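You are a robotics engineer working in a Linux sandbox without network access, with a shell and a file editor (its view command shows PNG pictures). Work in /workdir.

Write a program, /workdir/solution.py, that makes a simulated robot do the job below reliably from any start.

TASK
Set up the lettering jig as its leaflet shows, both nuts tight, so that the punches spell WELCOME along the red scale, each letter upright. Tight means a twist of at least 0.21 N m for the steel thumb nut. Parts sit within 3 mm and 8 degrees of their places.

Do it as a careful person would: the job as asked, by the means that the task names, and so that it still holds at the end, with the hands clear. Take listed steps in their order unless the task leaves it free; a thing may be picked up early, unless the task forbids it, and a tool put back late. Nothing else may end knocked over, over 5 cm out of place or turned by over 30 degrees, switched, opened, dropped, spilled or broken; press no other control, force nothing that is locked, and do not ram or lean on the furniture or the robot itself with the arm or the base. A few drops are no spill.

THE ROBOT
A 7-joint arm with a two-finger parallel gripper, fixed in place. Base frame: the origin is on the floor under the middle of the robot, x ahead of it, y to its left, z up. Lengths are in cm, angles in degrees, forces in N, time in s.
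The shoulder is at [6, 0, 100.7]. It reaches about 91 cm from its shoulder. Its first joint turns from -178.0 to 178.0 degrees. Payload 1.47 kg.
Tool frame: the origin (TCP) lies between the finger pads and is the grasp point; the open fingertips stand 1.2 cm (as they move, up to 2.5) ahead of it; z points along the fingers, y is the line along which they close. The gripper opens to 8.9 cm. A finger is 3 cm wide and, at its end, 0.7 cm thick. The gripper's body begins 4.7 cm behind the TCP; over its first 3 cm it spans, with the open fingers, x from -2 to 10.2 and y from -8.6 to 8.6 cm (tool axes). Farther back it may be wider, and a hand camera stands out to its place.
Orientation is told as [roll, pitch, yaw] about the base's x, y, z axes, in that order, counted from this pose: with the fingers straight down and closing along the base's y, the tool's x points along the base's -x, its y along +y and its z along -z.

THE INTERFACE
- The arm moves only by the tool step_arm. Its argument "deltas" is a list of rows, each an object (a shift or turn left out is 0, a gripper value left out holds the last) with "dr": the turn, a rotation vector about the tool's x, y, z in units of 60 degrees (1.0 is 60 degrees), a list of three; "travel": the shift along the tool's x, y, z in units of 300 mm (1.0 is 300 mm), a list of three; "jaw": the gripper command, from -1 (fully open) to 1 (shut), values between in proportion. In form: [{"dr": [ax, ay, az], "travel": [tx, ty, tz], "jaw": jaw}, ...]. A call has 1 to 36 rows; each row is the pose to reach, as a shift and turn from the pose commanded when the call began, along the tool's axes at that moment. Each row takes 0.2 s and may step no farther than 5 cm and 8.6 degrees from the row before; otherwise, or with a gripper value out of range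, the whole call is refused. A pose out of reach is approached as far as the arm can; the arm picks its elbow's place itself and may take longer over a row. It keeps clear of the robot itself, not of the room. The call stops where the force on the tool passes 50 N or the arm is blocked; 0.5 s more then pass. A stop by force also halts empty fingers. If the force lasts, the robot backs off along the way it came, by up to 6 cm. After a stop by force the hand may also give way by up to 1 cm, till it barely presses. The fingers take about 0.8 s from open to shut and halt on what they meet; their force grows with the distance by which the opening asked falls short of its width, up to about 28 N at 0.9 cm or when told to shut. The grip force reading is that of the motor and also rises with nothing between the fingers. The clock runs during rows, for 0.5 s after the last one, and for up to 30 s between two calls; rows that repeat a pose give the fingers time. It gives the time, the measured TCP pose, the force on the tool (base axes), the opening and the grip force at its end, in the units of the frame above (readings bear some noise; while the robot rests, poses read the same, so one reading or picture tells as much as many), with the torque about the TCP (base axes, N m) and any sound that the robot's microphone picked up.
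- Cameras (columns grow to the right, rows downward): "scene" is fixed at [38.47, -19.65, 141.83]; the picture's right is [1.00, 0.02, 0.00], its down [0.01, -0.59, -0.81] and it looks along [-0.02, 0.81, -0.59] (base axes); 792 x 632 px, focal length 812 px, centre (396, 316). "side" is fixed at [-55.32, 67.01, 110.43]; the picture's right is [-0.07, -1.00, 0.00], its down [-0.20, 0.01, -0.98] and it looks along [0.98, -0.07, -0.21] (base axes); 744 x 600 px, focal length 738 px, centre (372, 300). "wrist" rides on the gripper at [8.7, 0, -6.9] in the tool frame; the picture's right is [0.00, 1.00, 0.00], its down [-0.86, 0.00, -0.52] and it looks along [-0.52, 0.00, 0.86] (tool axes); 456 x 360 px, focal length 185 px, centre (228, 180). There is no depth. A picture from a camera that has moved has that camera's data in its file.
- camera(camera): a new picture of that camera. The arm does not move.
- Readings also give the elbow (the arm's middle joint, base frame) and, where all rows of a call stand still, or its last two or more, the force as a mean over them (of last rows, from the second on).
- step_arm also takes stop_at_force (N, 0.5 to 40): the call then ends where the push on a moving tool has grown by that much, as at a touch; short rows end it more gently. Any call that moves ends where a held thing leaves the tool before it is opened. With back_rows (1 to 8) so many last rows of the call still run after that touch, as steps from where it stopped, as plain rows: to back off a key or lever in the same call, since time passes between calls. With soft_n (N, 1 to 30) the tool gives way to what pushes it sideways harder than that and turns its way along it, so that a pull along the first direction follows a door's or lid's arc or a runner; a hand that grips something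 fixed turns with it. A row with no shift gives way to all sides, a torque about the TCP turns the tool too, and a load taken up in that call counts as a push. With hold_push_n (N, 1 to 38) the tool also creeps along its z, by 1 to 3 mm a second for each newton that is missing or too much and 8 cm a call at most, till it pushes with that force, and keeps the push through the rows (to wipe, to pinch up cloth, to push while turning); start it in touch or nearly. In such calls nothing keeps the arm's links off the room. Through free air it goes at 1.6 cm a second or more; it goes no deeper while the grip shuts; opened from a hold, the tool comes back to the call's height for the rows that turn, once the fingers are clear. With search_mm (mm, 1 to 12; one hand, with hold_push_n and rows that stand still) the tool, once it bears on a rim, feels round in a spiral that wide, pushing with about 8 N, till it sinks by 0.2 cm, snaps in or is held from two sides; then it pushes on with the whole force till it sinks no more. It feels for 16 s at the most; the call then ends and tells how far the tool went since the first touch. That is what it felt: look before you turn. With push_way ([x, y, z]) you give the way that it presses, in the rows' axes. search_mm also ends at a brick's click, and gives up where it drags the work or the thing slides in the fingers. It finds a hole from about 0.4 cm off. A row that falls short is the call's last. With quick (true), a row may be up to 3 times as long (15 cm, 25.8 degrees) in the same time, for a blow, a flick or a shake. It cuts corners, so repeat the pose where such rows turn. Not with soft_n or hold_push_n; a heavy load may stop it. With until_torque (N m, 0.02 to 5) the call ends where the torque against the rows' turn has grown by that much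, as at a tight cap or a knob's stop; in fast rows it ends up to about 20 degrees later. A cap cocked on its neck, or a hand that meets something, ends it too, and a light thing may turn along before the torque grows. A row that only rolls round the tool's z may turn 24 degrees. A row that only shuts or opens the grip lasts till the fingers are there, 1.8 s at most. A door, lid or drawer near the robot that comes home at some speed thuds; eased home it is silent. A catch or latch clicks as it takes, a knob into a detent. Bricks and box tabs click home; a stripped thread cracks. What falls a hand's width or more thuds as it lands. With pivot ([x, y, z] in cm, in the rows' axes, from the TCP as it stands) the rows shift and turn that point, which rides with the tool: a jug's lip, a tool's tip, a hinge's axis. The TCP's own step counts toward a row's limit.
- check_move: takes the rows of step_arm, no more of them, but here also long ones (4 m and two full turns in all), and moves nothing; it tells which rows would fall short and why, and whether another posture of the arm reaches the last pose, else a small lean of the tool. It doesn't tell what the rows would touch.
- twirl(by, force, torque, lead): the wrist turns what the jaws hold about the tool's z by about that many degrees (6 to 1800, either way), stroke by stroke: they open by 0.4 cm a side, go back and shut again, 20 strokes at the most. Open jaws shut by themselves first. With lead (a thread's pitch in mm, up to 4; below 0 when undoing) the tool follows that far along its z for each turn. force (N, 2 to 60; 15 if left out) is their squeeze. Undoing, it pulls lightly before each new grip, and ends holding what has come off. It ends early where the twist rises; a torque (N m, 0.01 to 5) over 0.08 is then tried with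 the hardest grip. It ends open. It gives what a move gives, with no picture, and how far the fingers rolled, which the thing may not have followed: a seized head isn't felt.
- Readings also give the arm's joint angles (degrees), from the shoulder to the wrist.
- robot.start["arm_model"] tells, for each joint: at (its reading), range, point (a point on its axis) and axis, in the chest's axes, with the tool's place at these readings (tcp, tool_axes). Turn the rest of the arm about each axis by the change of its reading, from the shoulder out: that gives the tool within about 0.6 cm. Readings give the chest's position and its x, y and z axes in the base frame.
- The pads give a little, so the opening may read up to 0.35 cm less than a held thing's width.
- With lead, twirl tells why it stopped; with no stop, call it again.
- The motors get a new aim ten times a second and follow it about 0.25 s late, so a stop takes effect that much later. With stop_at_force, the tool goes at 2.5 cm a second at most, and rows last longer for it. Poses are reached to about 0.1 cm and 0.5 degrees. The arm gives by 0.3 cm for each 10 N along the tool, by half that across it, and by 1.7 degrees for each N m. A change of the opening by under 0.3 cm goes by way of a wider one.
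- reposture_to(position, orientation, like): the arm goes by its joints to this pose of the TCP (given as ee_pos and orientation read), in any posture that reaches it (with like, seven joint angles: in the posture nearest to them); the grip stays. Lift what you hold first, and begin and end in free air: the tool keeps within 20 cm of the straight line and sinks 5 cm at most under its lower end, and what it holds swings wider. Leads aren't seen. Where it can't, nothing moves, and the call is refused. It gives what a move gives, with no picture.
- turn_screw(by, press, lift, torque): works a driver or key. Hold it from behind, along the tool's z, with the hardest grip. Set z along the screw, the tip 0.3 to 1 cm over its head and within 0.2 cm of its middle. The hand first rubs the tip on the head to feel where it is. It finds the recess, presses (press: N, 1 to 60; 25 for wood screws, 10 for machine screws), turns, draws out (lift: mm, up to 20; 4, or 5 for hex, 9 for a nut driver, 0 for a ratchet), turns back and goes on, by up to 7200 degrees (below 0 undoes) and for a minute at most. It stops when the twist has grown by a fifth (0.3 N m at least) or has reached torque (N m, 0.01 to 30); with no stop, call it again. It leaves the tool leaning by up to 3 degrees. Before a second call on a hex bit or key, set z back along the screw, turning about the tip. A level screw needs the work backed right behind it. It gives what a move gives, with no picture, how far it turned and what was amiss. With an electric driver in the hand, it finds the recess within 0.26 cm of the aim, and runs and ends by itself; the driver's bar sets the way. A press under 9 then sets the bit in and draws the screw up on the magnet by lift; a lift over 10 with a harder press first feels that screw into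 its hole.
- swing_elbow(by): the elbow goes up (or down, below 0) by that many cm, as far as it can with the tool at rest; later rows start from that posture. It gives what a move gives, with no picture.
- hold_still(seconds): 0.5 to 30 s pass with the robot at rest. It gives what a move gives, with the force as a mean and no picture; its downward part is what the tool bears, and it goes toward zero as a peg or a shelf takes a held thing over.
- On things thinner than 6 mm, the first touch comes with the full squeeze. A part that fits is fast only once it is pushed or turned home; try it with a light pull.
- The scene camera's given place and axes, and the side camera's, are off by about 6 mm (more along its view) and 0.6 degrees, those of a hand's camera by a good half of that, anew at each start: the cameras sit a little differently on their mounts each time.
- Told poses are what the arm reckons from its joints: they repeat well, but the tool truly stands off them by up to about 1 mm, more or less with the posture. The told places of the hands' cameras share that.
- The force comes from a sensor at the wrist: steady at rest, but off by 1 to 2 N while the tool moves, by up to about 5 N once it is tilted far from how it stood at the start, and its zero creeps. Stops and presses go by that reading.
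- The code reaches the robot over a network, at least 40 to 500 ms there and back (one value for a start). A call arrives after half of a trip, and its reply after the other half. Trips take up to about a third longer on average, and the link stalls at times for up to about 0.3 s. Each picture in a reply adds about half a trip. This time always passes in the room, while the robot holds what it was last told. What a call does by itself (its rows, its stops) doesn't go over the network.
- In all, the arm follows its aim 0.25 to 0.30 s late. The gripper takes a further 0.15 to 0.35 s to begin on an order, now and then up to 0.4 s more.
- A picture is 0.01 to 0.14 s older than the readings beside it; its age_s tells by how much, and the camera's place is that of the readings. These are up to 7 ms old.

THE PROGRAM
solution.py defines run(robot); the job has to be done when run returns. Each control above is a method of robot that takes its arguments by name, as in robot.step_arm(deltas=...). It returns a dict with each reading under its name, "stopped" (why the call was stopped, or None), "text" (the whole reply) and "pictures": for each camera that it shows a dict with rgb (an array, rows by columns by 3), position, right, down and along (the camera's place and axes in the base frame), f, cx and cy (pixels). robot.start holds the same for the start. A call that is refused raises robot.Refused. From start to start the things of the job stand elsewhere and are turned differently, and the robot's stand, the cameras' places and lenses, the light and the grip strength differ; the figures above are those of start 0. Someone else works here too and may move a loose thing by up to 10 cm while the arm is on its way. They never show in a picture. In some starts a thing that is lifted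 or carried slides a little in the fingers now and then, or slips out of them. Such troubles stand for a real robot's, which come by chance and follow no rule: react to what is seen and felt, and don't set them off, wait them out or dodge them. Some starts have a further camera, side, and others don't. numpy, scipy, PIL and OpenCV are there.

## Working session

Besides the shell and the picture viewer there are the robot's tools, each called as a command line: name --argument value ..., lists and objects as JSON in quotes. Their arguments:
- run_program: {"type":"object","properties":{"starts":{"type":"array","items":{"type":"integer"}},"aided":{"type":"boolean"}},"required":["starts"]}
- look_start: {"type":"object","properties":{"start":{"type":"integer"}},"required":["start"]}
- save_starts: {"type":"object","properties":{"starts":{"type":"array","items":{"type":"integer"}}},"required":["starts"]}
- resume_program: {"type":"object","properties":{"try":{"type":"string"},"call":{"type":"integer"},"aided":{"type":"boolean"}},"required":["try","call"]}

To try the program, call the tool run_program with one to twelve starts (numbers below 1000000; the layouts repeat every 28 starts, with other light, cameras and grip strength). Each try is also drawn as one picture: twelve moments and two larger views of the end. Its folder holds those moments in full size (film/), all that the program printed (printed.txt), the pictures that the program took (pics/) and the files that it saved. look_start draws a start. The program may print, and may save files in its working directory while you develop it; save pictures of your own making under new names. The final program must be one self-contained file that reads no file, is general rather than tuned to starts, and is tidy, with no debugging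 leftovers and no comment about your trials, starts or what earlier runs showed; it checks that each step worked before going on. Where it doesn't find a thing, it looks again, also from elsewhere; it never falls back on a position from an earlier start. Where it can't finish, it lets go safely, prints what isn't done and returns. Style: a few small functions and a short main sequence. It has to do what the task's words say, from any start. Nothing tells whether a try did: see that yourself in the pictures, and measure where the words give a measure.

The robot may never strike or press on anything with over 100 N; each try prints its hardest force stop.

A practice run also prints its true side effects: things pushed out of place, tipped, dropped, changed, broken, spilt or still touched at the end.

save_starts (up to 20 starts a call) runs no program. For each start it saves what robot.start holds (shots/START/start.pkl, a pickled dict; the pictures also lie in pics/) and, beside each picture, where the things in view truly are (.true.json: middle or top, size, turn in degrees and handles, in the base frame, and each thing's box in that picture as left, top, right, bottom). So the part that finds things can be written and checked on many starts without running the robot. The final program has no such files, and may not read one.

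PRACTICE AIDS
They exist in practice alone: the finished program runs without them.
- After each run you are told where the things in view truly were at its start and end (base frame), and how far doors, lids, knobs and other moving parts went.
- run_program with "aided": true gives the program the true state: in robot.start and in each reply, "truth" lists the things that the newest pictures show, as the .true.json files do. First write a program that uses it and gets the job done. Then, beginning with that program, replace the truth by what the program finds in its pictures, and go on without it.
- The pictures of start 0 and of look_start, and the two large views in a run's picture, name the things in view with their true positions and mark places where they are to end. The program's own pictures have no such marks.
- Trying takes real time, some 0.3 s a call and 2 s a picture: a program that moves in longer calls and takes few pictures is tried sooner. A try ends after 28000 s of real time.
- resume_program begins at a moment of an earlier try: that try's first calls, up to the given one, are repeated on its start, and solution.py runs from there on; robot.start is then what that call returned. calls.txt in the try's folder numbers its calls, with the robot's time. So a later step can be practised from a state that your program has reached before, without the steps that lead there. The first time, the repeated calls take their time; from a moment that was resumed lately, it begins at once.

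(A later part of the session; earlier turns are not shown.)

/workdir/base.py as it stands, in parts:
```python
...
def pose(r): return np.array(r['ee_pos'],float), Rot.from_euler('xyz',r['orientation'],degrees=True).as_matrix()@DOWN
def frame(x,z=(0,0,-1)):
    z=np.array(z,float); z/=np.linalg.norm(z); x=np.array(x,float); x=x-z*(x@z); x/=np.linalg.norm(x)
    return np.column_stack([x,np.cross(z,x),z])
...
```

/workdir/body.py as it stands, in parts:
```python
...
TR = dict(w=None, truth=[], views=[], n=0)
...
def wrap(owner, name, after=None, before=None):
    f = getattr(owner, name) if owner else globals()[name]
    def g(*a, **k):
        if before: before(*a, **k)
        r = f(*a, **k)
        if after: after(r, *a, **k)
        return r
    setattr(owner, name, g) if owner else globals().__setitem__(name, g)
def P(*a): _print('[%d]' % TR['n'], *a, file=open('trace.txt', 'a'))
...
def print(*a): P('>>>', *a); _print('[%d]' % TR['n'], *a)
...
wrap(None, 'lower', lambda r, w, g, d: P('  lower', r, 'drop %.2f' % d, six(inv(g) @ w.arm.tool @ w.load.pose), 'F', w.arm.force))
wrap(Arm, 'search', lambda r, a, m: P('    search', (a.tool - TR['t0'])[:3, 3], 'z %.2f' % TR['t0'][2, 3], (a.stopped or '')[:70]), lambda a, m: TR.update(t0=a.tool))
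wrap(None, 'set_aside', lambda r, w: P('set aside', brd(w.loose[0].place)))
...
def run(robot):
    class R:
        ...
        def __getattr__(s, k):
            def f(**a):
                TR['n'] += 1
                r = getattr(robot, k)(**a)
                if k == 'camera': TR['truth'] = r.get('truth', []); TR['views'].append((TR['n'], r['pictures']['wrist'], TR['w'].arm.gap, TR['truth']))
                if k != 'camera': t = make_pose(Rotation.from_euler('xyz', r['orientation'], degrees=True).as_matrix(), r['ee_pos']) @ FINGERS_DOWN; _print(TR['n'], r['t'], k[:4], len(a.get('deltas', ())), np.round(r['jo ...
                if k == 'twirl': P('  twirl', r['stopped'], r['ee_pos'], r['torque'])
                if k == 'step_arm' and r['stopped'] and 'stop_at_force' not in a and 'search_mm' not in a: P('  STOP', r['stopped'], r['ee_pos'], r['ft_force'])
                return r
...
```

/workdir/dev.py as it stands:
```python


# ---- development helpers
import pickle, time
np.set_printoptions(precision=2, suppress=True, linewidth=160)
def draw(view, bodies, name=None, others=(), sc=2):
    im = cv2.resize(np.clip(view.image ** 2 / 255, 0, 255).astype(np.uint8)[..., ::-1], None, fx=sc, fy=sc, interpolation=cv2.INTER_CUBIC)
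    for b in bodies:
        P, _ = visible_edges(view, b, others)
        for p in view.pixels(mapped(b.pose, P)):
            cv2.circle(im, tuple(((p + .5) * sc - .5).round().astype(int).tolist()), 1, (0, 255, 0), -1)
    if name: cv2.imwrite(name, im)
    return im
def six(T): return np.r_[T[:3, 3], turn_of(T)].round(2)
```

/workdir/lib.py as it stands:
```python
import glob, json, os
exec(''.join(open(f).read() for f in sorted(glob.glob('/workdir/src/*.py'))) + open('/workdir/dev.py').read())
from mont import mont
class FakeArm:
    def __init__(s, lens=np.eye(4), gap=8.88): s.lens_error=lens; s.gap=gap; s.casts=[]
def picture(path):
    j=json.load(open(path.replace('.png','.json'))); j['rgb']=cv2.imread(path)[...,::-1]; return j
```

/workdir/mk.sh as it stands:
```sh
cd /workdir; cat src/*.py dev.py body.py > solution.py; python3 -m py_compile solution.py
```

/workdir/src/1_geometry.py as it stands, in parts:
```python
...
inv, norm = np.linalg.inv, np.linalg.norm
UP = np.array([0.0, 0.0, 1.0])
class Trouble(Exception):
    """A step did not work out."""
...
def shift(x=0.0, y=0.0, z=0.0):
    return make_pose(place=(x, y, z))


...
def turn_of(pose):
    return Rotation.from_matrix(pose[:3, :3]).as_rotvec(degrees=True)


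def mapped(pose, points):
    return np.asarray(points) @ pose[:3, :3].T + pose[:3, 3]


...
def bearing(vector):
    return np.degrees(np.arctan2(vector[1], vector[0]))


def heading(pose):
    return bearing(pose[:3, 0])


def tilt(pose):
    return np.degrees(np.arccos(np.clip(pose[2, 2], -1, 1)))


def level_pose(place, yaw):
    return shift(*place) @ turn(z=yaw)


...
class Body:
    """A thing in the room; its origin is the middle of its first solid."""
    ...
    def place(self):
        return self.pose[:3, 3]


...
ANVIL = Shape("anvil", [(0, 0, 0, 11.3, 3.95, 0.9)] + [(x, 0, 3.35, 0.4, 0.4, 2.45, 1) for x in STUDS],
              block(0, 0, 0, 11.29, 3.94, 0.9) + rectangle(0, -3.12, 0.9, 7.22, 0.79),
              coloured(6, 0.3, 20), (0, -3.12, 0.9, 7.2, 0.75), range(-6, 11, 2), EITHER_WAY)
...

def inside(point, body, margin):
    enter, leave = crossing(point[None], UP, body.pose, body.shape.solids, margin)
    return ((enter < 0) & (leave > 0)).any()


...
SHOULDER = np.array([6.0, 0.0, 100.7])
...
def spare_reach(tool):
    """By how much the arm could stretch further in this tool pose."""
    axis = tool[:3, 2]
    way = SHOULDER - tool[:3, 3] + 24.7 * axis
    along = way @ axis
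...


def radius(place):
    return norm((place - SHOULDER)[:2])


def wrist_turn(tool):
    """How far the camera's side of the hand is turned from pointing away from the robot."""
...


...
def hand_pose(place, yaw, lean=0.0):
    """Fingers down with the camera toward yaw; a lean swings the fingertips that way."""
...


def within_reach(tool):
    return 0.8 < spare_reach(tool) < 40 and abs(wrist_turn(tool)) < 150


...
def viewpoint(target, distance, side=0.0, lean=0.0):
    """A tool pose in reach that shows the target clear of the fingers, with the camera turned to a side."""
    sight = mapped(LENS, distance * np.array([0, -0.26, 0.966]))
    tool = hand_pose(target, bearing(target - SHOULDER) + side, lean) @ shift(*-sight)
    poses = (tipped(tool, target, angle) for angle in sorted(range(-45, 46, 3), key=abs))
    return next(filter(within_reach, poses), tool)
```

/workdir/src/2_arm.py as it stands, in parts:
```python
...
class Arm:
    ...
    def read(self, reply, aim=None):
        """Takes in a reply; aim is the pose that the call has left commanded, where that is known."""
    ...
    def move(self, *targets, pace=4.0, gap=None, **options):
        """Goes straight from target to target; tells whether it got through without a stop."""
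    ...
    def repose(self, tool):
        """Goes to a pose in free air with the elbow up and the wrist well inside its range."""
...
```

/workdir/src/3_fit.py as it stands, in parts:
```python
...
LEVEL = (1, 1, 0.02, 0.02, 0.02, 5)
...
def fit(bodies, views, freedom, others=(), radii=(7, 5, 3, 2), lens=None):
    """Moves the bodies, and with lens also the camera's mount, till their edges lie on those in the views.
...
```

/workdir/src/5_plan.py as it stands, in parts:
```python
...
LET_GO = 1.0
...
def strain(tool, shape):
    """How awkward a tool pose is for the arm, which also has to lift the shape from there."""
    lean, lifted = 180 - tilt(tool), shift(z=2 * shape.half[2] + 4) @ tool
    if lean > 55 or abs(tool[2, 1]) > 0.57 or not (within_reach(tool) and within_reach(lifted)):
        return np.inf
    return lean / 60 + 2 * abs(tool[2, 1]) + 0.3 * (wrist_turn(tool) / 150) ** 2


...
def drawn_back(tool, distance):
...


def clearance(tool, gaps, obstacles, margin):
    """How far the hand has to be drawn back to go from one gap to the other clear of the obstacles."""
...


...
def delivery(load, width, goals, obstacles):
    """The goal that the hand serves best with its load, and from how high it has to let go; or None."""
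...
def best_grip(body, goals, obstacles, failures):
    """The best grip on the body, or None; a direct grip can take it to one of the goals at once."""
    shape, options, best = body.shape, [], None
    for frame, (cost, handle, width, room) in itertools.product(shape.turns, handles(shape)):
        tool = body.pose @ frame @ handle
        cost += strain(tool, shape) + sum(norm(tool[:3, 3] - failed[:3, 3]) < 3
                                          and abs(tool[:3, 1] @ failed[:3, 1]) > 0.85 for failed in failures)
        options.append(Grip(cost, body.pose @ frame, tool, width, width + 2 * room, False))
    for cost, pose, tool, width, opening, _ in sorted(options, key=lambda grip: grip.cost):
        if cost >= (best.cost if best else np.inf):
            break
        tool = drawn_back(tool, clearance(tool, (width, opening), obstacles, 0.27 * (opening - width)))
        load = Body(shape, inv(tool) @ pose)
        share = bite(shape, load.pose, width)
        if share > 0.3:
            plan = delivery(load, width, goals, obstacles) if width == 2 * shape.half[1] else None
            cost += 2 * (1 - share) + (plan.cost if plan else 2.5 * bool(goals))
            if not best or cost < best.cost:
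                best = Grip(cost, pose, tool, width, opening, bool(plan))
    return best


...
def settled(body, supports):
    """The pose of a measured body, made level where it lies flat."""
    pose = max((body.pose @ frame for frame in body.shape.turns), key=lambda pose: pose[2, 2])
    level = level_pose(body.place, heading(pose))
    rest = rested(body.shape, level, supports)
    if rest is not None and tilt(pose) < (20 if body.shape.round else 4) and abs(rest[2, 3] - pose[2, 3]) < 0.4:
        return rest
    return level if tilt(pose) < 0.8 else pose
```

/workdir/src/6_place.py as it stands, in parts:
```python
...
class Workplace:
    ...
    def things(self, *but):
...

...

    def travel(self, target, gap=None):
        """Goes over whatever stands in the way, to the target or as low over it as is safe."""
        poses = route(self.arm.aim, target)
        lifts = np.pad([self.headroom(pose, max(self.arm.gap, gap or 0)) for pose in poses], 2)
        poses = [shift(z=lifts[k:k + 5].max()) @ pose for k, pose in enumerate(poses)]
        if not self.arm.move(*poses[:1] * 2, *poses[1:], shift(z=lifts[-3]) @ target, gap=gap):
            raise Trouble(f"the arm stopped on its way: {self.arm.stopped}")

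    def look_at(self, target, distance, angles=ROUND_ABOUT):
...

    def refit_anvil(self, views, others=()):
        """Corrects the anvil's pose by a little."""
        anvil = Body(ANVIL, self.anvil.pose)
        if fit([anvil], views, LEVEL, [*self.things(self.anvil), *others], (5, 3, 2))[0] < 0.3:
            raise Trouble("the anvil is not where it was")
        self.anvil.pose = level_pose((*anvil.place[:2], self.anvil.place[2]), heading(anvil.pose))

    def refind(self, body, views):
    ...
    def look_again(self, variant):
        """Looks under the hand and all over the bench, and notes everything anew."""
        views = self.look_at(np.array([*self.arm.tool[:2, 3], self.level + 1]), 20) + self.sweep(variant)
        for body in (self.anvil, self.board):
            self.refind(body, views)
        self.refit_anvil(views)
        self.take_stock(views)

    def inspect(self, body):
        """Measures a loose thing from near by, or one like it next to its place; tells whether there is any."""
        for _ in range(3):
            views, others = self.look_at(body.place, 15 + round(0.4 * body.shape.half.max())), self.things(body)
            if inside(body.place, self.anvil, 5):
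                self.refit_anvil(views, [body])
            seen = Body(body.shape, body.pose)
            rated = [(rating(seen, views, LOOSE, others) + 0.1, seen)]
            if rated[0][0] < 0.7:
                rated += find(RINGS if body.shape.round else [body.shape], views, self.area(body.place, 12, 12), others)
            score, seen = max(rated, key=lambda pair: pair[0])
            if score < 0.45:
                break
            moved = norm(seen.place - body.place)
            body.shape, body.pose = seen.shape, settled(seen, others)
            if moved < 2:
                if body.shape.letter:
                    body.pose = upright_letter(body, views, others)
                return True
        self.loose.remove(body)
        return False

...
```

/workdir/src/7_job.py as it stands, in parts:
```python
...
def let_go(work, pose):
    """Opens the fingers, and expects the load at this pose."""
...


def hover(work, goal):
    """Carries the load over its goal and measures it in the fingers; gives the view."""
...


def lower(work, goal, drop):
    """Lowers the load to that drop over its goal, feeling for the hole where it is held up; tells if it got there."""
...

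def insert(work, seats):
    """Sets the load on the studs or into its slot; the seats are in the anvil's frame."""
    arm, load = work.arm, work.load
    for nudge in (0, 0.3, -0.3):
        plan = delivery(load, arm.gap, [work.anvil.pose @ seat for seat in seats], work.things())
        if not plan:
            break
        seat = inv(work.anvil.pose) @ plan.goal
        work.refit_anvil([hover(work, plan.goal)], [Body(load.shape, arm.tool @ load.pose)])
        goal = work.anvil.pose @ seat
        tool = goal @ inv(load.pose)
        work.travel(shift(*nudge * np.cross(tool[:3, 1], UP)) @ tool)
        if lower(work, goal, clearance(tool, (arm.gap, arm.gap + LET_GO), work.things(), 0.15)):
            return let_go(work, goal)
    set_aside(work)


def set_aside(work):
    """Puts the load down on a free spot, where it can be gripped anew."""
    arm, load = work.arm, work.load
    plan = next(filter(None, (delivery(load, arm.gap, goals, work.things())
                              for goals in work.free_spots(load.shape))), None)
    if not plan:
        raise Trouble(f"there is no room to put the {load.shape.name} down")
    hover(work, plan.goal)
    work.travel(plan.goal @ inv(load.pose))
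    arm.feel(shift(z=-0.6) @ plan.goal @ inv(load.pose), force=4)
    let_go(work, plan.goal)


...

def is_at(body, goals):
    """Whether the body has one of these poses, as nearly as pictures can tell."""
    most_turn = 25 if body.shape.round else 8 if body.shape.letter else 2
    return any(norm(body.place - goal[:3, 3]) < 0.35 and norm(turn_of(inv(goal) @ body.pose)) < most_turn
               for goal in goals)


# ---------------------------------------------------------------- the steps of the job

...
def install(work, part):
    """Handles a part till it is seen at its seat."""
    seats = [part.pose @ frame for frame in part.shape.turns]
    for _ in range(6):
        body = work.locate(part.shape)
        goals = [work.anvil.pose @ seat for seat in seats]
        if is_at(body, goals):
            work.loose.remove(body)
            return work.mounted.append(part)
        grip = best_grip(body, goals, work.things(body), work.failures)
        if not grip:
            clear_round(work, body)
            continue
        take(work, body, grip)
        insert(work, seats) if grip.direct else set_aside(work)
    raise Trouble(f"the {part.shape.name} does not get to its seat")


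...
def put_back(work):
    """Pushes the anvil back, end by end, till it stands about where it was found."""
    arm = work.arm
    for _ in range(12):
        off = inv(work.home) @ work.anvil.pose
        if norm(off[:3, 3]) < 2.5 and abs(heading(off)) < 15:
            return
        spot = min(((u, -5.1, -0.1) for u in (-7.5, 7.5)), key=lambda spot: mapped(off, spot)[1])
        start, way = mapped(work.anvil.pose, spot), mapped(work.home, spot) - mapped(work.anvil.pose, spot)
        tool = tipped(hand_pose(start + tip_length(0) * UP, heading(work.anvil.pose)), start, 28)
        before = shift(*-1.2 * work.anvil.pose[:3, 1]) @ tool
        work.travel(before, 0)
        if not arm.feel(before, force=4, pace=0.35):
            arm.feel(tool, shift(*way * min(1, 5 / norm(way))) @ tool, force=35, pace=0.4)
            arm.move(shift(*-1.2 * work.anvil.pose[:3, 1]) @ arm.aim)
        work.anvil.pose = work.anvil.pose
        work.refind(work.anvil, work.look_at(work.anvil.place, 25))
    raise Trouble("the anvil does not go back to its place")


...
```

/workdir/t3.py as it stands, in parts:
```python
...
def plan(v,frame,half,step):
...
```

```bash
cd /workdir && python3 - <<'EOF'
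def sub(p,a,b):
    s=open(p).read(); assert a in s,(p,a); open(p,'w').write(s.replace(a,b))
g='src/1_geometry.py'
sub(g,'''def within_reach(tool):''','''def wrist_bend(tool):
    """About the angle between forearm and fingers; where it passes zero, the wrist may flip over."""
    lean = np.degrees(np.arcsin(np.cos(np.radians(bearing(tool[:3, 2]) - bearing(tool[:3, 3] - SHOULDER)))
                                * norm(tool[:2, 2])))
    wrist = tool[:3, 3] - 24.7 * tool[:3, 2] - SHOULDER
    return 55 - 0.95 * spare_reach(tool) - 1.15 * lean + 1.2 * bearing((norm(wrist[:2]), wrist[2]))


def within_reach(tool):''')
sub(g,'''    return next(filter(within_reach, poses), tool)''','''    return next((pose for pose in poses if within_reach(pose) and wrist_bend(pose) > 15), tool)''')
sub(g,'''def inside(point''','''def apart(shape, pose, other):
    """How far the points of a shape lie on average from where they would in the other pose."""
    return norm(mapped(pose, shape.points) - mapped(other, shape.points), axis=1).mean()


def inside(point''')
p='src/5_plan.py'
sub(p,'''    return lean / 60 + 2 * abs(tool[2, 1]) + 0.3 * (wrist_turn(tool) / 150) ** 2''','''    return lean / 60 + 2 * abs(tool[2, 1]) + 0.3 * (wrist_turn(tool) / 150) ** 2 + 0.4 * (wrist_bend(tool) < 10)''')
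sub(p,'''        tool = drawn_back(tool, clearance(tool, (width, opening), obstacles, 0.27 * (opening - width)))''','''        tool = drawn_back(tool, max(0, clearance(tool, (width, opening), obstacles, 0.27 * (opening - width)) - 0.1))''')
sub(p,'''    if rest is not None and tilt(pose) < (20 if body.shape.round else 4) and abs(rest[2, 3] - pose[2, 3]) < 0.4:''','''    if rest is not None and apart(body.shape, pose, rest) < 0.4:''')
w='src/6_place.py'
sub(w,'''    def travel(self, target, gap=None):
        """Goes over whatever stands in the way, to the target or as low over it as is safe."""
''','''    def pass_over(self, target, gap=None):
''')
sub(w,'''        if not self.arm.move(*poses[:1] * 2, *poses[1:], shift(z=lifts[-3]) @ target, gap=gap):
            raise Trouble(f"the arm stopped on its way: {self.arm.stopped}")
''','''        return self.arm.move(*poses[:1] * 2, *poses[1:], shift(z=lifts[-3]) @ target, gap=gap)

    def travel(self, target, gap=None):
        """Goes over whatever stands in the way, to the target or as low over it as is safe.

        An arm that has wound itself up is first straightened out in free air.
        """
        if self.pass_over(target, gap) and self.arm.joints[5] > -45:
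            return
        way = bearing(self.arm.tool[:3, 3] - SHOULDER)
        free = level_pose((*SHOULDER[:2], self.level), way) @ hand_pose((48, 0, 32), 0, 20)
        self.pass_over(free)
        if self.arm.tool[2, 3] > self.level + 22:
            self.arm.repose(free)
        if not self.pass_over(target, gap):
            raise Trouble(f"the arm stopped on its way: {self.arm.stopped}")
''')
sub(w,'''    def refit_anvil(self, views, others=()):
        """Corrects the anvil's pose by a little."""
        anvil = Body(ANVIL, self.anvil.pose)
        if fit([anvil], views, LEVEL, [*self.things(self.anvil), *others], (5, 3, 2))[0] < 0.3:
            raise Trouble("the anvil is not where it was")
        self.anvil.pose = level_pose((*anvil.place[:2], self.anvil.place[2]), heading(anvil.pose))
''','''    def refit_anvil(self, views):
        """Checks that the anvil stands where it did; several views also correct its pose by a little."""
        anvil = Body(ANVIL, self.anvil.pose)
        load = [Body(self.load.shape, self.arm.tool @ self.load.pose)] if self.load else []
        if fit([anvil], views, LEVEL, self.things(self.anvil) + load, (5, 3, 2))[0] < 0.3:
            raise Trouble("the anvil is not where it was")
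        if len(views) > 1:
            self.anvil.pose = level_pose((*anvil.place[:2], self.anvil.place[2]), heading(anvil.pose))
''')
sub(w,'self.refit_anvil(views, [body])','self.refit_anvil(views)')
j='src/7_job.py'
sub(j,'''        seat = inv(work.anvil.pose) @ plan.goal
        work.refit_anvil([hover(work, plan.goal)], [Body(load.shape, arm.tool @ load.pose)])
        goal = work.anvil.pose @ seat
        tool = goal @ inv(load.pose)
        work.travel(shift(*nudge * np.cross(tool[:3, 1], UP)) @ tool)
        if lower(work, goal, clearance(tool, (arm.gap, arm.gap + LET_GO), work.things(), 0.15)):
            return let_go(work, goal)
''','''        work.refit_anvil([hover(work, plan.goal)])
        tool = plan.goal @ inv(load.pose)
        work.travel(shift(*nudge * np.cross(tool[:3, 1], UP)) @ tool)
        if lower(work, plan.goal, clearance(tool, (arm.gap, arm.gap + LET_GO), work.things(), 0.15)):
            return let_go(work, plan.goal)
''')
sub(j,'''def insert(work, seats):
    """Sets the load on the studs or into its slot; the seats are in the anvil's frame."""''','''def insert(work, goals):
    """Sets the load on the studs or into its slot, or aside if it doesn't go on."""''')
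sub(j,'delivery(load, arm.gap, [work.anvil.pose @ seat for seat in seats], work.things())','delivery(load, arm.gap, goals, work.things())')
sub(j,'''def is_at(body, goals):
    """Whether the body has one of these poses, as nearly as pictures can tell."""
    most_turn = 25 if body.shape.round else 8 if body.shape.letter else 2
    return any(norm(body.place - goal[:3, 3]) < 0.35 and norm(turn_of(inv(goal) @ body.pose)) < most_turn
               for goal in goals)


''','')
sub(j,'''    seats = [part.pose @ frame for frame in part.shape.turns]
''','')
sub(j,'''        goals = [work.anvil.pose @ seat for seat in seats]
        if is_at(body, goals):''','''        goals = [work.anvil.pose @ part.pose @ frame for frame in part.shape.turns]
        if min(apart(part.shape, body.pose, goal) for goal in goals) < 0.38:''')
sub(j,'insert(work, seats) if','insert(work, goals) if')
sub(j,'''        work.anvil.pose = work.anvil.pose
''','')
b='body.py'
sub(b,"wrap(Arm, 'search'","wrap(Arm, 'repose', before=lambda a, t: TR['n'] > 8 and P('REPOSE', a.joints, a.stopped))\nwrap(Arm, 'search'")
sub(b,"% (radius(t[:3, 3]), t[2, 3], 180 - tilt(t), wrist_turn(t), spare_reach(t))","% (radius(t[:3, 3]), t[2, 3], 180 - tilt(t), wrist_turn(t), spare_reach(t)), round(wrist_bend(t))")
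EOF
cat > t16.py <<'EOF'
from lib import *
for r,z,lean in ((58,109,22),(40,102,22),(52,85,35),(36,87,8),(53,87,15),(57,88,0),(36,86,11),(80,80,30),(70,77,45),(71,77,0)):
    t=hand_pose((6+r,0,z),0,lean); print(r,z,lean,round(spare_reach(t)),round(wrist_bend(t)))
for r in (40,45,50,55,60,65,70,78):
    print(r,[(round(180-tilt(t)),round(wrist_bend(t)),round(spare_reach(t))) for t in (viewpoint(np.array([6+r,0,75.]),d,s,l) for d in (15,23) for s,l in ((0,35),(70,-5)))])
EOF
python3 t16.py; sh mk.sh
```

```text
58 109 22 14 55
40 102 22 33 44
52 85 35 33 -9
36 87 8 38 32
53 87 15 25 29
57 88 0 14 56
36 86 11 40 25
80 80 30 4 18
70 77 45 16 -20
71 77 0 1 55
40 [(5, 24, 39), (5, 37, 32), (11, 33, 39), (5, 52, 29)]
45 [(11, 16, 38), (5, 41, 27), (17, 23, 39), (5, 55, 24)]
50 [(11, 20, 33), (5, 45, 22), (20, 19, 37), (5, 57, 20)]
55 [(14, 18, 29), (5, 48, 17), (20, 21, 32), (5, 60, 15)]
60 [(17, 16, 26), (5, 52, 13), (23, 17, 29), (5, 63, 10)]
65 [(17, 21, 21), (5, 57, 8), (23, 20, 24), (5, 67, 5)]
70 [(20, 19, 17), (5, 61, 3), (26, 18, 21), (5, 65, 3)]
78 [(26, 15, 12), (11, 47, 1), (29, 17, 15), (11, 55, 1)]
```

```bash
cd /workdir && sed -i 's/^ROUND_ABOUT = .*/ROUND_ABOUT = ((90, -5), (0, 35), (-90, -5))/' src/6_place.py && sh mk.sh && free -m
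```

```text
               total        used        free      shared  buff/cache   available
Mem:            3984         292        3658          13         256        3692
Swap:              0           0           0
```

run_program --starts '[0,22,24,21,26,27]' --aided true

```text
start 0: the program ran to its end; ended at 1328 s after 420 calls; force stops 1, the hardest at 50 N; side effects: jig base was pushed out of place; picture: runs/028_start0/film.png
truly, at the start (base frame, cm): blank door plate middle [37.2, 48.0, 75.9], turned -44.0 degrees; blue guide bar middle [45.0, 47.8, 76.6], turned -49.0 degrees; black spacer middle [48.8, 31.7, 75.1], turned -61.0 degrees; black spacer middle [57.3, 38.0, 75.5], turned 139.0 degrees; green letter punch middle [42.9, 61.4, 78.4], turned -44.0 degrees; red letter punch middle [46.0, 58.4, 78.4], turned -44.0 degrees; red letter punch middle [49.2, 55.3, 78.4], turned -44.0 degrees; yellow letter punch middle [52.4, 52.3, 78.4], turned -44.0 degrees; purple letter punch middle [55.5, 49.2, 78.4], turned -44.0 degrees; orange letter punch middle [61.9, 43.1, 78.4], turned -44.0 degrees; blue letter punch middle [65.0, 40.1, 78.4], turned -44.0 degrees; steel thumb nut middle [51.9, 34.7, 75.4], turned -44.0 degrees; steel thumb nut middle [33.5, 42.8, 74.6], turned 46.0 degrees; white letter punch middle [39.7, 64.5, 78.4], turned -44.0 degrees; jig anvil middle [24.7, 75.0, 77.3], turned -45.0 degrees; punch board middle [47.5, 47.2, 75.5], turned -44.0 degrees
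truly, at the end (base frame, cm): blank door plate middle [19.1, 68.2, 75.9], turned -11.0 degrees; blue guide bar middle [19.1, 68.2, 78.3], turned -11.0 degrees; black spacer middle [28.3, 66.3, 76.8], turned -33.0 degrees; black spacer middle [9.9, 70.2, 76.8], turned -144.0 degrees; green letter punch middle [42.9, 61.4, 78.4], turned -44.0 degrees; red letter punch middle [46.0, 58.4, 78.4], turned -44.0 degrees; red letter punch middle [49.2, 55.3, 78.4], turned -44.0 degrees; yellow letter punch middle [52.4, 52.3, 78.4], turned -44.0 degrees; purple letter punch middle [55.5, 49.2, 78.4], turned -44.0 degrees; orange letter punch middle [61.9, 43.1, 78.4], turned -44.0 degrees; blue letter punch middle [13.2, 69.4, 79.7], turned -11.0 degrees; steel thumb nut middle [9.9, 70.1, 79.7], turned -7.0 degrees; steel thumb nut middle [28.3, 66.3, 79.7], turned 39.0 degrees; jig anvil middle [19.1, 68.2, 77.3], turned -12.0 degrees; white letter punch middle [39.7, 64.5, 78.4], turned -44.0 degrees; jig leaflet middle [38.1, 89.1, 87.9], turned -45.0 degrees
[299] Trouble: no punch W is to be seen.
[323] Trouble: no punch W is to be seen.
[347] Trouble: no punch W is to be seen.
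[371] Trouble: no punch W is to be seen.
[395] Trouble: no punch W is to be seen.
[419] Trouble: no punch W is to be seen.
[419] Not done, as it was tried six times: set the punch W; set the punch E; set the punch L; set the punch C; set the punch O; set the punch M; set the punch E; put the anvil back

start 22: the program ran to its end; ended at 1443 s after 449 calls; force stops 0; side effects: none; picture: runs/028_start22/film.png
truly, at the start (base frame, cm): blank door plate middle [36.3, 40.6, 75.9], turned -45.0 degrees; blue guide bar middle [43.7, 47.0, 76.2], turned -45.0 degrees; black spacer middle [49.3, 31.6, 75.5], turned 79.0 degrees; black spacer middle [59.9, 26.7, 75.5], turned -45.0 degrees; green letter punch middle [42.3, 53.9, 78.4], turned -45.0 degrees; red letter punch middle [45.4, 50.8, 78.4], turned -45.0 degrees; red letter punch middle [48.5, 47.7, 78.4], turned -45.0 degrees; yellow letter punch middle [51.6, 44.6, 78.4], turned -45.0 degrees; purple letter punch middle [54.7, 41.5, 78.4], turned -45.0 degrees; orange letter punch middle [60.9, 35.2, 78.4], turned -45.0 degrees; blue letter punch middle [64.1, 32.1, 78.4], turned -45.0 degrees; steel thumb nut middle [47.0, 24.4, 75.0], turned -151.0 degrees; steel thumb nut middle [53.3, 24.9, 75.4], turned 124.0 degrees; jig anvil middle [24.7, 67.9, 77.3], turned -45.0 degrees; white letter punch middle [39.2, 57.0, 78.4], turned -45.0 degrees
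truly, at the end (base frame, cm): blank door plate middle [23.2, 64.8, 75.9], turned -30.0 degrees; blue guide bar middle [23.2, 64.8, 78.3], turned -30.0 degrees; black spacer middle [31.4, 60.0, 76.8], turned 83.0 degrees; black spacer middle [15.1, 69.5, 76.8], turned 5.0 degrees; green letter punch middle [42.3, 53.9, 78.4], turned -45.0 degrees; red letter punch middle [45.4, 50.8, 78.4], turned -45.0 degrees; red letter punch middle [48.5, 47.7, 78.4], turned -45.0 degrees; yellow letter punch middle [51.6, 44.6, 78.4], turned -45.0 degrees; purple letter punch middle [54.7, 41.5, 78.4], turned -45.0 degrees; orange letter punch middle [60.9, 35.2, 78.4], turned -45.0 degrees; blue letter punch middle [64.1, 32.1, 78.4], turned -45.0 degrees; steel thumb nut middle [31.3, 60.0, 79.7], turned 120.0 degrees; steel thumb nut middle [15.1, 69.5, 79.7], turned 177.0 degrees; jig anvil middle [23.2, 64.8, 77.3], turned -30.0 degrees; white letter punch middle [39.2, 57.0, 78.4], turned -45.0 degrees; jig leaflet middle [38.1, 82.0, 87.9], turned -45.0 degrees
[63] Trouble: the part slipped out of the fingers.
[298] Trouble: no punch W is to be seen.
[328] Trouble: no punch W is to be seen.
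[358] Trouble: no punch W is to be seen.
[388] Trouble: no punch W is to be seen.
[418] Trouble: no punch W is to be seen.
[448] Trouble: no punch W is to be seen.
[448] Not done, as it was tried six times: set the punch W; set the punch E; set the punch L; set the punch C; set the punch O; set the punch M; set the punch E; put the anvil back

start 24: the program ran to its end; ended at 173 s after 74 calls; force stops 1, the hardest at 50 N; side effects: jig guide is still touched; picture: runs/028_start24/film.png
truly, at the start (base frame, cm): blank door plate middle [36.4, 41.4, 75.9], turned -45.0 degrees; blue guide bar middle [39.4, 43.5, 76.6], turned 134.0 degrees; black spacer middle [47.5, 25.0, 75.1], turned -110.0 degrees; black spacer middle [38.9, 30.7, 74.7], turned -2.0 degrees; green letter punch middle [42.3, 54.7, 78.4], turned -45.0 degrees; red letter punch middle [45.4, 51.6, 78.4], turned -45.0 degrees; red letter punch middle [48.6, 48.5, 78.4], turned -45.0 degrees; yellow letter punch middle [51.7, 45.4, 78.4], turned -45.0 degrees; purple letter punch middle [54.8, 42.3, 78.4], turned -45.0 degrees; orange letter punch middle [61.0, 36.0, 78.4], turned -45.0 degrees; blue letter punch middle [64.1, 32.9, 78.4], turned -45.0 degrees; steel thumb nut middle [47.1, 44.7, 75.4], turned 46.0 degrees; steel thumb nut middle [51.5, 33.5, 75.4], turned 18.0 degrees; jig anvil middle [24.7, 67.9, 77.3], turned -45.0 degrees; white letter punch middle [39.2, 57.8, 78.4], turned -45.0 degrees; punch board middle [46.7, 40.4, 75.5], turned -45.0 degrees
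truly, at the end (base frame, cm): blank door plate middle [36.4, 41.4, 75.9], turned -45.0 degrees; blue guide bar middle [39.4, 43.5, 79.1], turned 134.0 degrees; black spacer middle [47.5, 25.0, 75.1], turned -110.0 degrees; black spacer middle [38.9, 30.7, 74.7], turned -2.0 degrees; green letter punch middle [42.3, 54.7, 78.4], turned -45.0 degrees; red letter punch middle [45.4, 51.6, 78.4], turned -45.0 degrees; red letter punch middle [48.6, 48.5, 78.4], turned -45.0 degrees; yellow letter punch middle [51.7, 45.4, 78.4], turned -45.0 degrees; purple letter punch middle [54.8, 42.3, 78.4], turned -45.0 degrees; orange letter punch middle [61.0, 36.0, 78.4], turned -45.0 degrees; blue letter punch middle [64.1, 32.9, 78.4], turned -45.0 degrees; steel thumb nut middle [47.1, 44.7, 75.4], turned 46.0 degrees; steel thumb nut middle [51.5, 33.5, 75.4], turned 18.0 degrees; punch board middle [46.7, 40.4, 75.5], turned -45.0 degrees; white letter punch middle [39.2, 57.8, 78.4], turned -45.0 degrees; pink letter punch middle [57.9, 39.1, 78.4], turned -45.0 degrees
[68] Trouble: there is no room to put the guide bar down.
[69] Trouble: there is no room to put the guide bar down.
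[70] Trouble: there is no room to put the guide bar down.
[71] Trouble: there is no room to put the guide bar down.
[72] Trouble: there is no room to put the guide bar down.
[73] Trouble: there is no room to put the guide bar down.
[73] Not done, as it was tried six times: set the door plate; set the spacer; set the spacer; set the guide bar; set the thumb nut; set the thumb nut; tighten a thumb nut; tighten a thumb nut; tighten a thumb nut; set the punch W; set the punch E; set the punch L; set the punch C; set the punch O; set the punch M; set the punch E; put the anvil back
[74] The hand could not withdraw: there is no room to put the guide bar down.

start 21: the program ran to its end; ended at 2089 s after 709 calls; force stops 0; side effects: none; picture: runs/028_start21/film.png
truly, at the start (base frame, cm): blank door plate middle [29.7, 34.6, 75.9], turned -42.0 degrees; blue guide bar middle [34.1, 39.5, 76.6], turned -42.0 degrees; black spacer middle [59.4, 30.9, 75.1], turned 54.0 degrees; black spacer middle [46.1, 28.6, 75.5], turned 22.0 degrees; green letter punch middle [34.9, 48.2, 78.4], turned -42.0 degrees; red letter punch middle [38.2, 45.3, 78.4], turned -42.0 degrees; red letter punch middle [41.5, 42.4, 78.4], turned -42.0 degrees; yellow letter punch middle [44.7, 39.5, 78.4], turned -42.0 degrees; purple letter punch middle [48.0, 36.5, 78.4], turned -42.0 degrees; orange letter punch middle [54.6, 30.7, 78.4], turned -42.0 degrees; blue letter punch middle [57.9, 27.8, 78.4], turned -42.0 degrees; steel thumb nut middle [51.3, 19.4, 75.4], turned -12.0 degrees; steel thumb nut middle [34.9, 20.4, 74.6], turned -60.0 degrees; punch board middle [40.1, 34.2, 75.5], turned -42.0 degrees; pink letter punch middle [51.3, 33.6, 78.4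], turned -42.0 degrees; white letter punch middle [31.6, 51.1, 78.4], turned -42.0 degrees
truly, at the end (base frame, cm): blank door plate middle [17.2, 59.7, 75.9], turned -39.0 degrees; blue guide bar middle [34.1, 39.5, 76.6], turned -42.0 degrees; black spacer middle [8.6, 68.3, 75.0], turned -130.0 degrees; black spacer middle [9.9, 65.6, 76.8], turned 97.0 degrees; green letter punch middle [34.9, 48.2, 78.4], turned -42.0 degrees; red letter punch middle [38.2, 45.3, 78.4], turned -42.0 degrees; red letter punch middle [41.5, 42.4, 78.4], turned -42.0 degrees; yellow letter punch middle [44.7, 39.5, 78.4], turned -42.0 degrees; purple letter punch middle [48.0, 36.5, 78.4], turned -42.0 degrees; orange letter punch middle [54.6, 30.7, 78.4], turned -42.0 degrees; blue letter punch middle [57.9, 27.8, 78.4], turned -42.0 degrees; steel thumb nut middle [51.3, 19.4, 75.4], turned -12.0 degrees; steel thumb nut middle [34.9, 20.4, 74.6], turned -60.0 degrees; jig anvil middle [17.2, 59.7, 77.3], turned -39.0 degrees; white letter punch middle [31.6, 51.1, 78.4], turned -42.0 degrees; jig leaflet middle [31.1, 74.9, 87.9], turned -45.0 degrees
[245] Trouble: the spacer does not get to its seat.
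[492] Trouble: the spacer does not get to its seat.
[522] Trouble: the fingers have no room at the spacer.
[558] Trouble: the fingers have no room at the spacer.
[588] Trouble: the fingers have no room at the spacer.
[618] Trouble: the fingers have no room at the spacer.
[648] Trouble: the fingers have no room at the spacer.
[678] Trouble: the fingers have no room at the spacer.
[708] Trouble: the fingers have no room at the spacer.
[708] Not done, as it was tried six times: set the spacer; set the guide bar; set the thumb nut; set the thumb nut; tighten a thumb nut; tighten a thumb nut; tighten a thumb nut; set the punch W; set the punch E; set the punch L; set the punch C; set the punch O; set the punch M; set the punch E; put the anvil back

start 26: the program ran to its end; ended at 1401 s after 440 calls; force stops 0; side effects: none; picture: runs/028_start26/film.png
truly, at the start (base frame, cm): blank door plate middle [34.1, 31.0, 75.9], turned -45.0 degrees; blue guide bar middle [38.8, 35.6, 76.6], turned -45.0 degrees; black spacer middle [46.6, 14.9, 75.5], turned 151.0 degrees; black spacer middle [21.6, 42.4, 74.7], turned -84.0 degrees; green letter punch middle [40.0, 44.3, 78.4], turned -45.0 degrees; red letter punch middle [43.2, 41.2, 78.4], turned -45.0 degrees; red letter punch middle [46.3, 38.1, 78.4], turned -45.0 degrees; yellow letter punch middle [49.4, 35.0, 78.4], turned -45.0 degrees; purple letter punch middle [52.5, 31.9, 78.4], turned -45.0 degrees; orange letter punch middle [58.8, 25.7, 78.4], turned -45.0 degrees; blue letter punch middle [61.9, 22.5, 78.4], turned -45.0 degrees; steel thumb nut middle [29.3, 25.6, 74.6], turned -148.0 degrees; steel thumb nut middle [49.5, 10.8, 75.2], turned 85.0 degrees; white letter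 punch middle [36.9, 47.4, 78.4], turned -45.0 degrees; punch board middle [44.5, 30.0, 75.5], turned -45.0 degrees; jig anvil middle [21.2, 57.3, 77.3], turned -45.0 degrees
truly, at the end (base frame, cm): blank door plate middle [21.0, 57.1, 75.9], turned -45.0 degrees; blue guide bar middle [21.1, 57.1, 78.3], turned -45.0 degrees; black spacer middle [27.7, 50.4, 76.8], turned -143.0 degrees; black spacer middle [14.4, 63.7, 76.8], turned -83.0 degrees; green letter punch middle [40.0, 44.3, 78.4], turned -45.0 degrees; red letter punch middle [43.2, 41.2, 78.4], turned -45.0 degrees; red letter punch middle [46.3, 38.1, 78.4], turned -45.0 degrees; yellow letter punch middle [49.4, 35.0, 78.4], turned -45.0 degrees; purple letter punch middle [52.5, 31.9, 78.4], turned -45.0 degrees; orange letter punch middle [58.8, 25.7, 78.4], turned -45.0 degrees; blue letter punch middle [16.8, 61.4, 79.7], turned -45.0 degrees; steel thumb nut middle [14.4, 63.7, 79.7], turned -122.0 degrees; steel thumb nut middle [27.7, 50.4, 79.7], turned 59.0 degrees; jig anvil middle [21.1, 57.0, 77.3], turned -45.0 degrees; white letter punch middle [36.9, 47.4, 78.4], turned -45.0 degrees; jig leaflet middle [34.6, 71.4, 87.9], turned -45.0 degrees
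[41] Trouble: the part slipped out of the fingers.
[174] Trouble: the thumb nut is no longer where it was.
[319] Trouble: no punch W is to be seen.
[343] Trouble: no punch W is to be seen.
[367] Trouble: no punch W is to be seen.
[391] Trouble: no punch W is to be seen.
[415] Trouble: no punch W is to be seen.
[439] Trouble: no punch W is to be seen.
[439] Not done, as it was tried six times: set the punch W; set the punch E; set the punch L; set the punch C; set the punch O; set the punch M; set the punch E; put the anvil back

start 27: the program ran to its end; ended at 389 s after 147 calls; force stops 0; side effects: jig sleeve0 is still touched; picture: runs/028_start27/film.png
truly, at the start (base frame, cm): blank door plate middle [36.3, 33.5, 75.9], turned -45.0 degrees; blue guide bar middle [41.0, 38.2, 76.6], turned -45.0 degrees; black spacer middle [45.5, 17.7, 75.0], turned -36.0 degrees; black spacer middle [63.7, 32.7, 74.7], turned 101.0 degrees; green letter punch middle [42.3, 46.8, 78.4], turned -45.0 degrees; red letter punch middle [45.4, 43.7, 78.4], turned -45.0 degrees; red letter punch middle [48.5, 40.6, 78.4], turned -45.0 degrees; yellow letter punch middle [51.6, 37.5, 78.4], turned -45.0 degrees; purple letter punch middle [54.7, 34.4, 78.4], turned -45.0 degrees; orange letter punch middle [60.9, 28.2, 78.4], turned -45.0 degrees; blue letter punch middle [64.1, 25.1, 78.4], turned -45.0 degrees; steel thumb nut middle [54.5, 28.2, 75.4], turned -89.0 degrees; steel thumb nut middle [58.9, 21.1, 75.4], turned 96.0 degrees; pink letter punch middle [57.8, 31.3, 78.4], turned -45.0 degrees; punch board middle [46.7, 32.5, 75.5], turned -45.0 degrees
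truly, at the end (base frame, cm): blank door plate middle [24.8, 60.8, 75.9], turned -45.0 degrees; blue guide bar middle [41.0, 38.2, 76.6], turned -45.0 degrees; black spacer middle [45.9, 18.3, 77.5], turned 13.0 degrees; green letter punch middle [42.3, 46.9, 78.4], turned -45.0 degrees; red letter punch middle [45.4, 43.8, 78.4], turned -45.0 degrees; red letter punch middle [48.5, 40.6, 78.4], turned -45.0 degrees; yellow letter punch middle [51.6, 37.5, 78.4], turned -45.0 degrees; purple letter punch middle [54.8, 34.4, 78.4], turned -45.0 degrees; orange letter punch middle [61.0, 28.2, 78.4], turned -45.0 degrees; blue letter punch middle [64.1, 25.1, 78.4], turned -45.0 degrees; steel thumb nut middle [54.5, 28.3, 75.4], turned -89.0 degrees; steel thumb nut middle [58.9, 21.1, 75.4], turned 96.0 degrees; punch board middle [46.7, 32.6, 75.5], turned -45.0 degrees; pink letter punch middle [57.9, 31.3, 78.4], turned -45.0 degrees; bag of polishing chalk middle [68.8, 38.3, 74.8]; white letter punch middle [39.1, 50.0, 78.4], turned -45.0 degrees
[59] Trouble: the fingers did not get hold.
[141] Trouble: there is no room to put the spacer down.
[142] Trouble: there is no room to put the spacer down.
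[143] Trouble: there is no room to put the spacer down.
[144] Trouble: there is no room to put the spacer down.
[145] Trouble: there is no room to put the spacer down.
[146] Trouble: there is no room to put the spacer down.
[146] Not done, as it was tried six times: set the spacer; set the guide bar; set the thumb nut; set the thumb nut; tighten a thumb nut; tighten a thumb nut; tighten a thumb nut; set the punch W; set the punch E; set the punch L; set the punch C; set the punch O; set the punch M; set the punch E; put the anvil back
[147] The hand could not withdraw: there is no room to put the spacer down.
```

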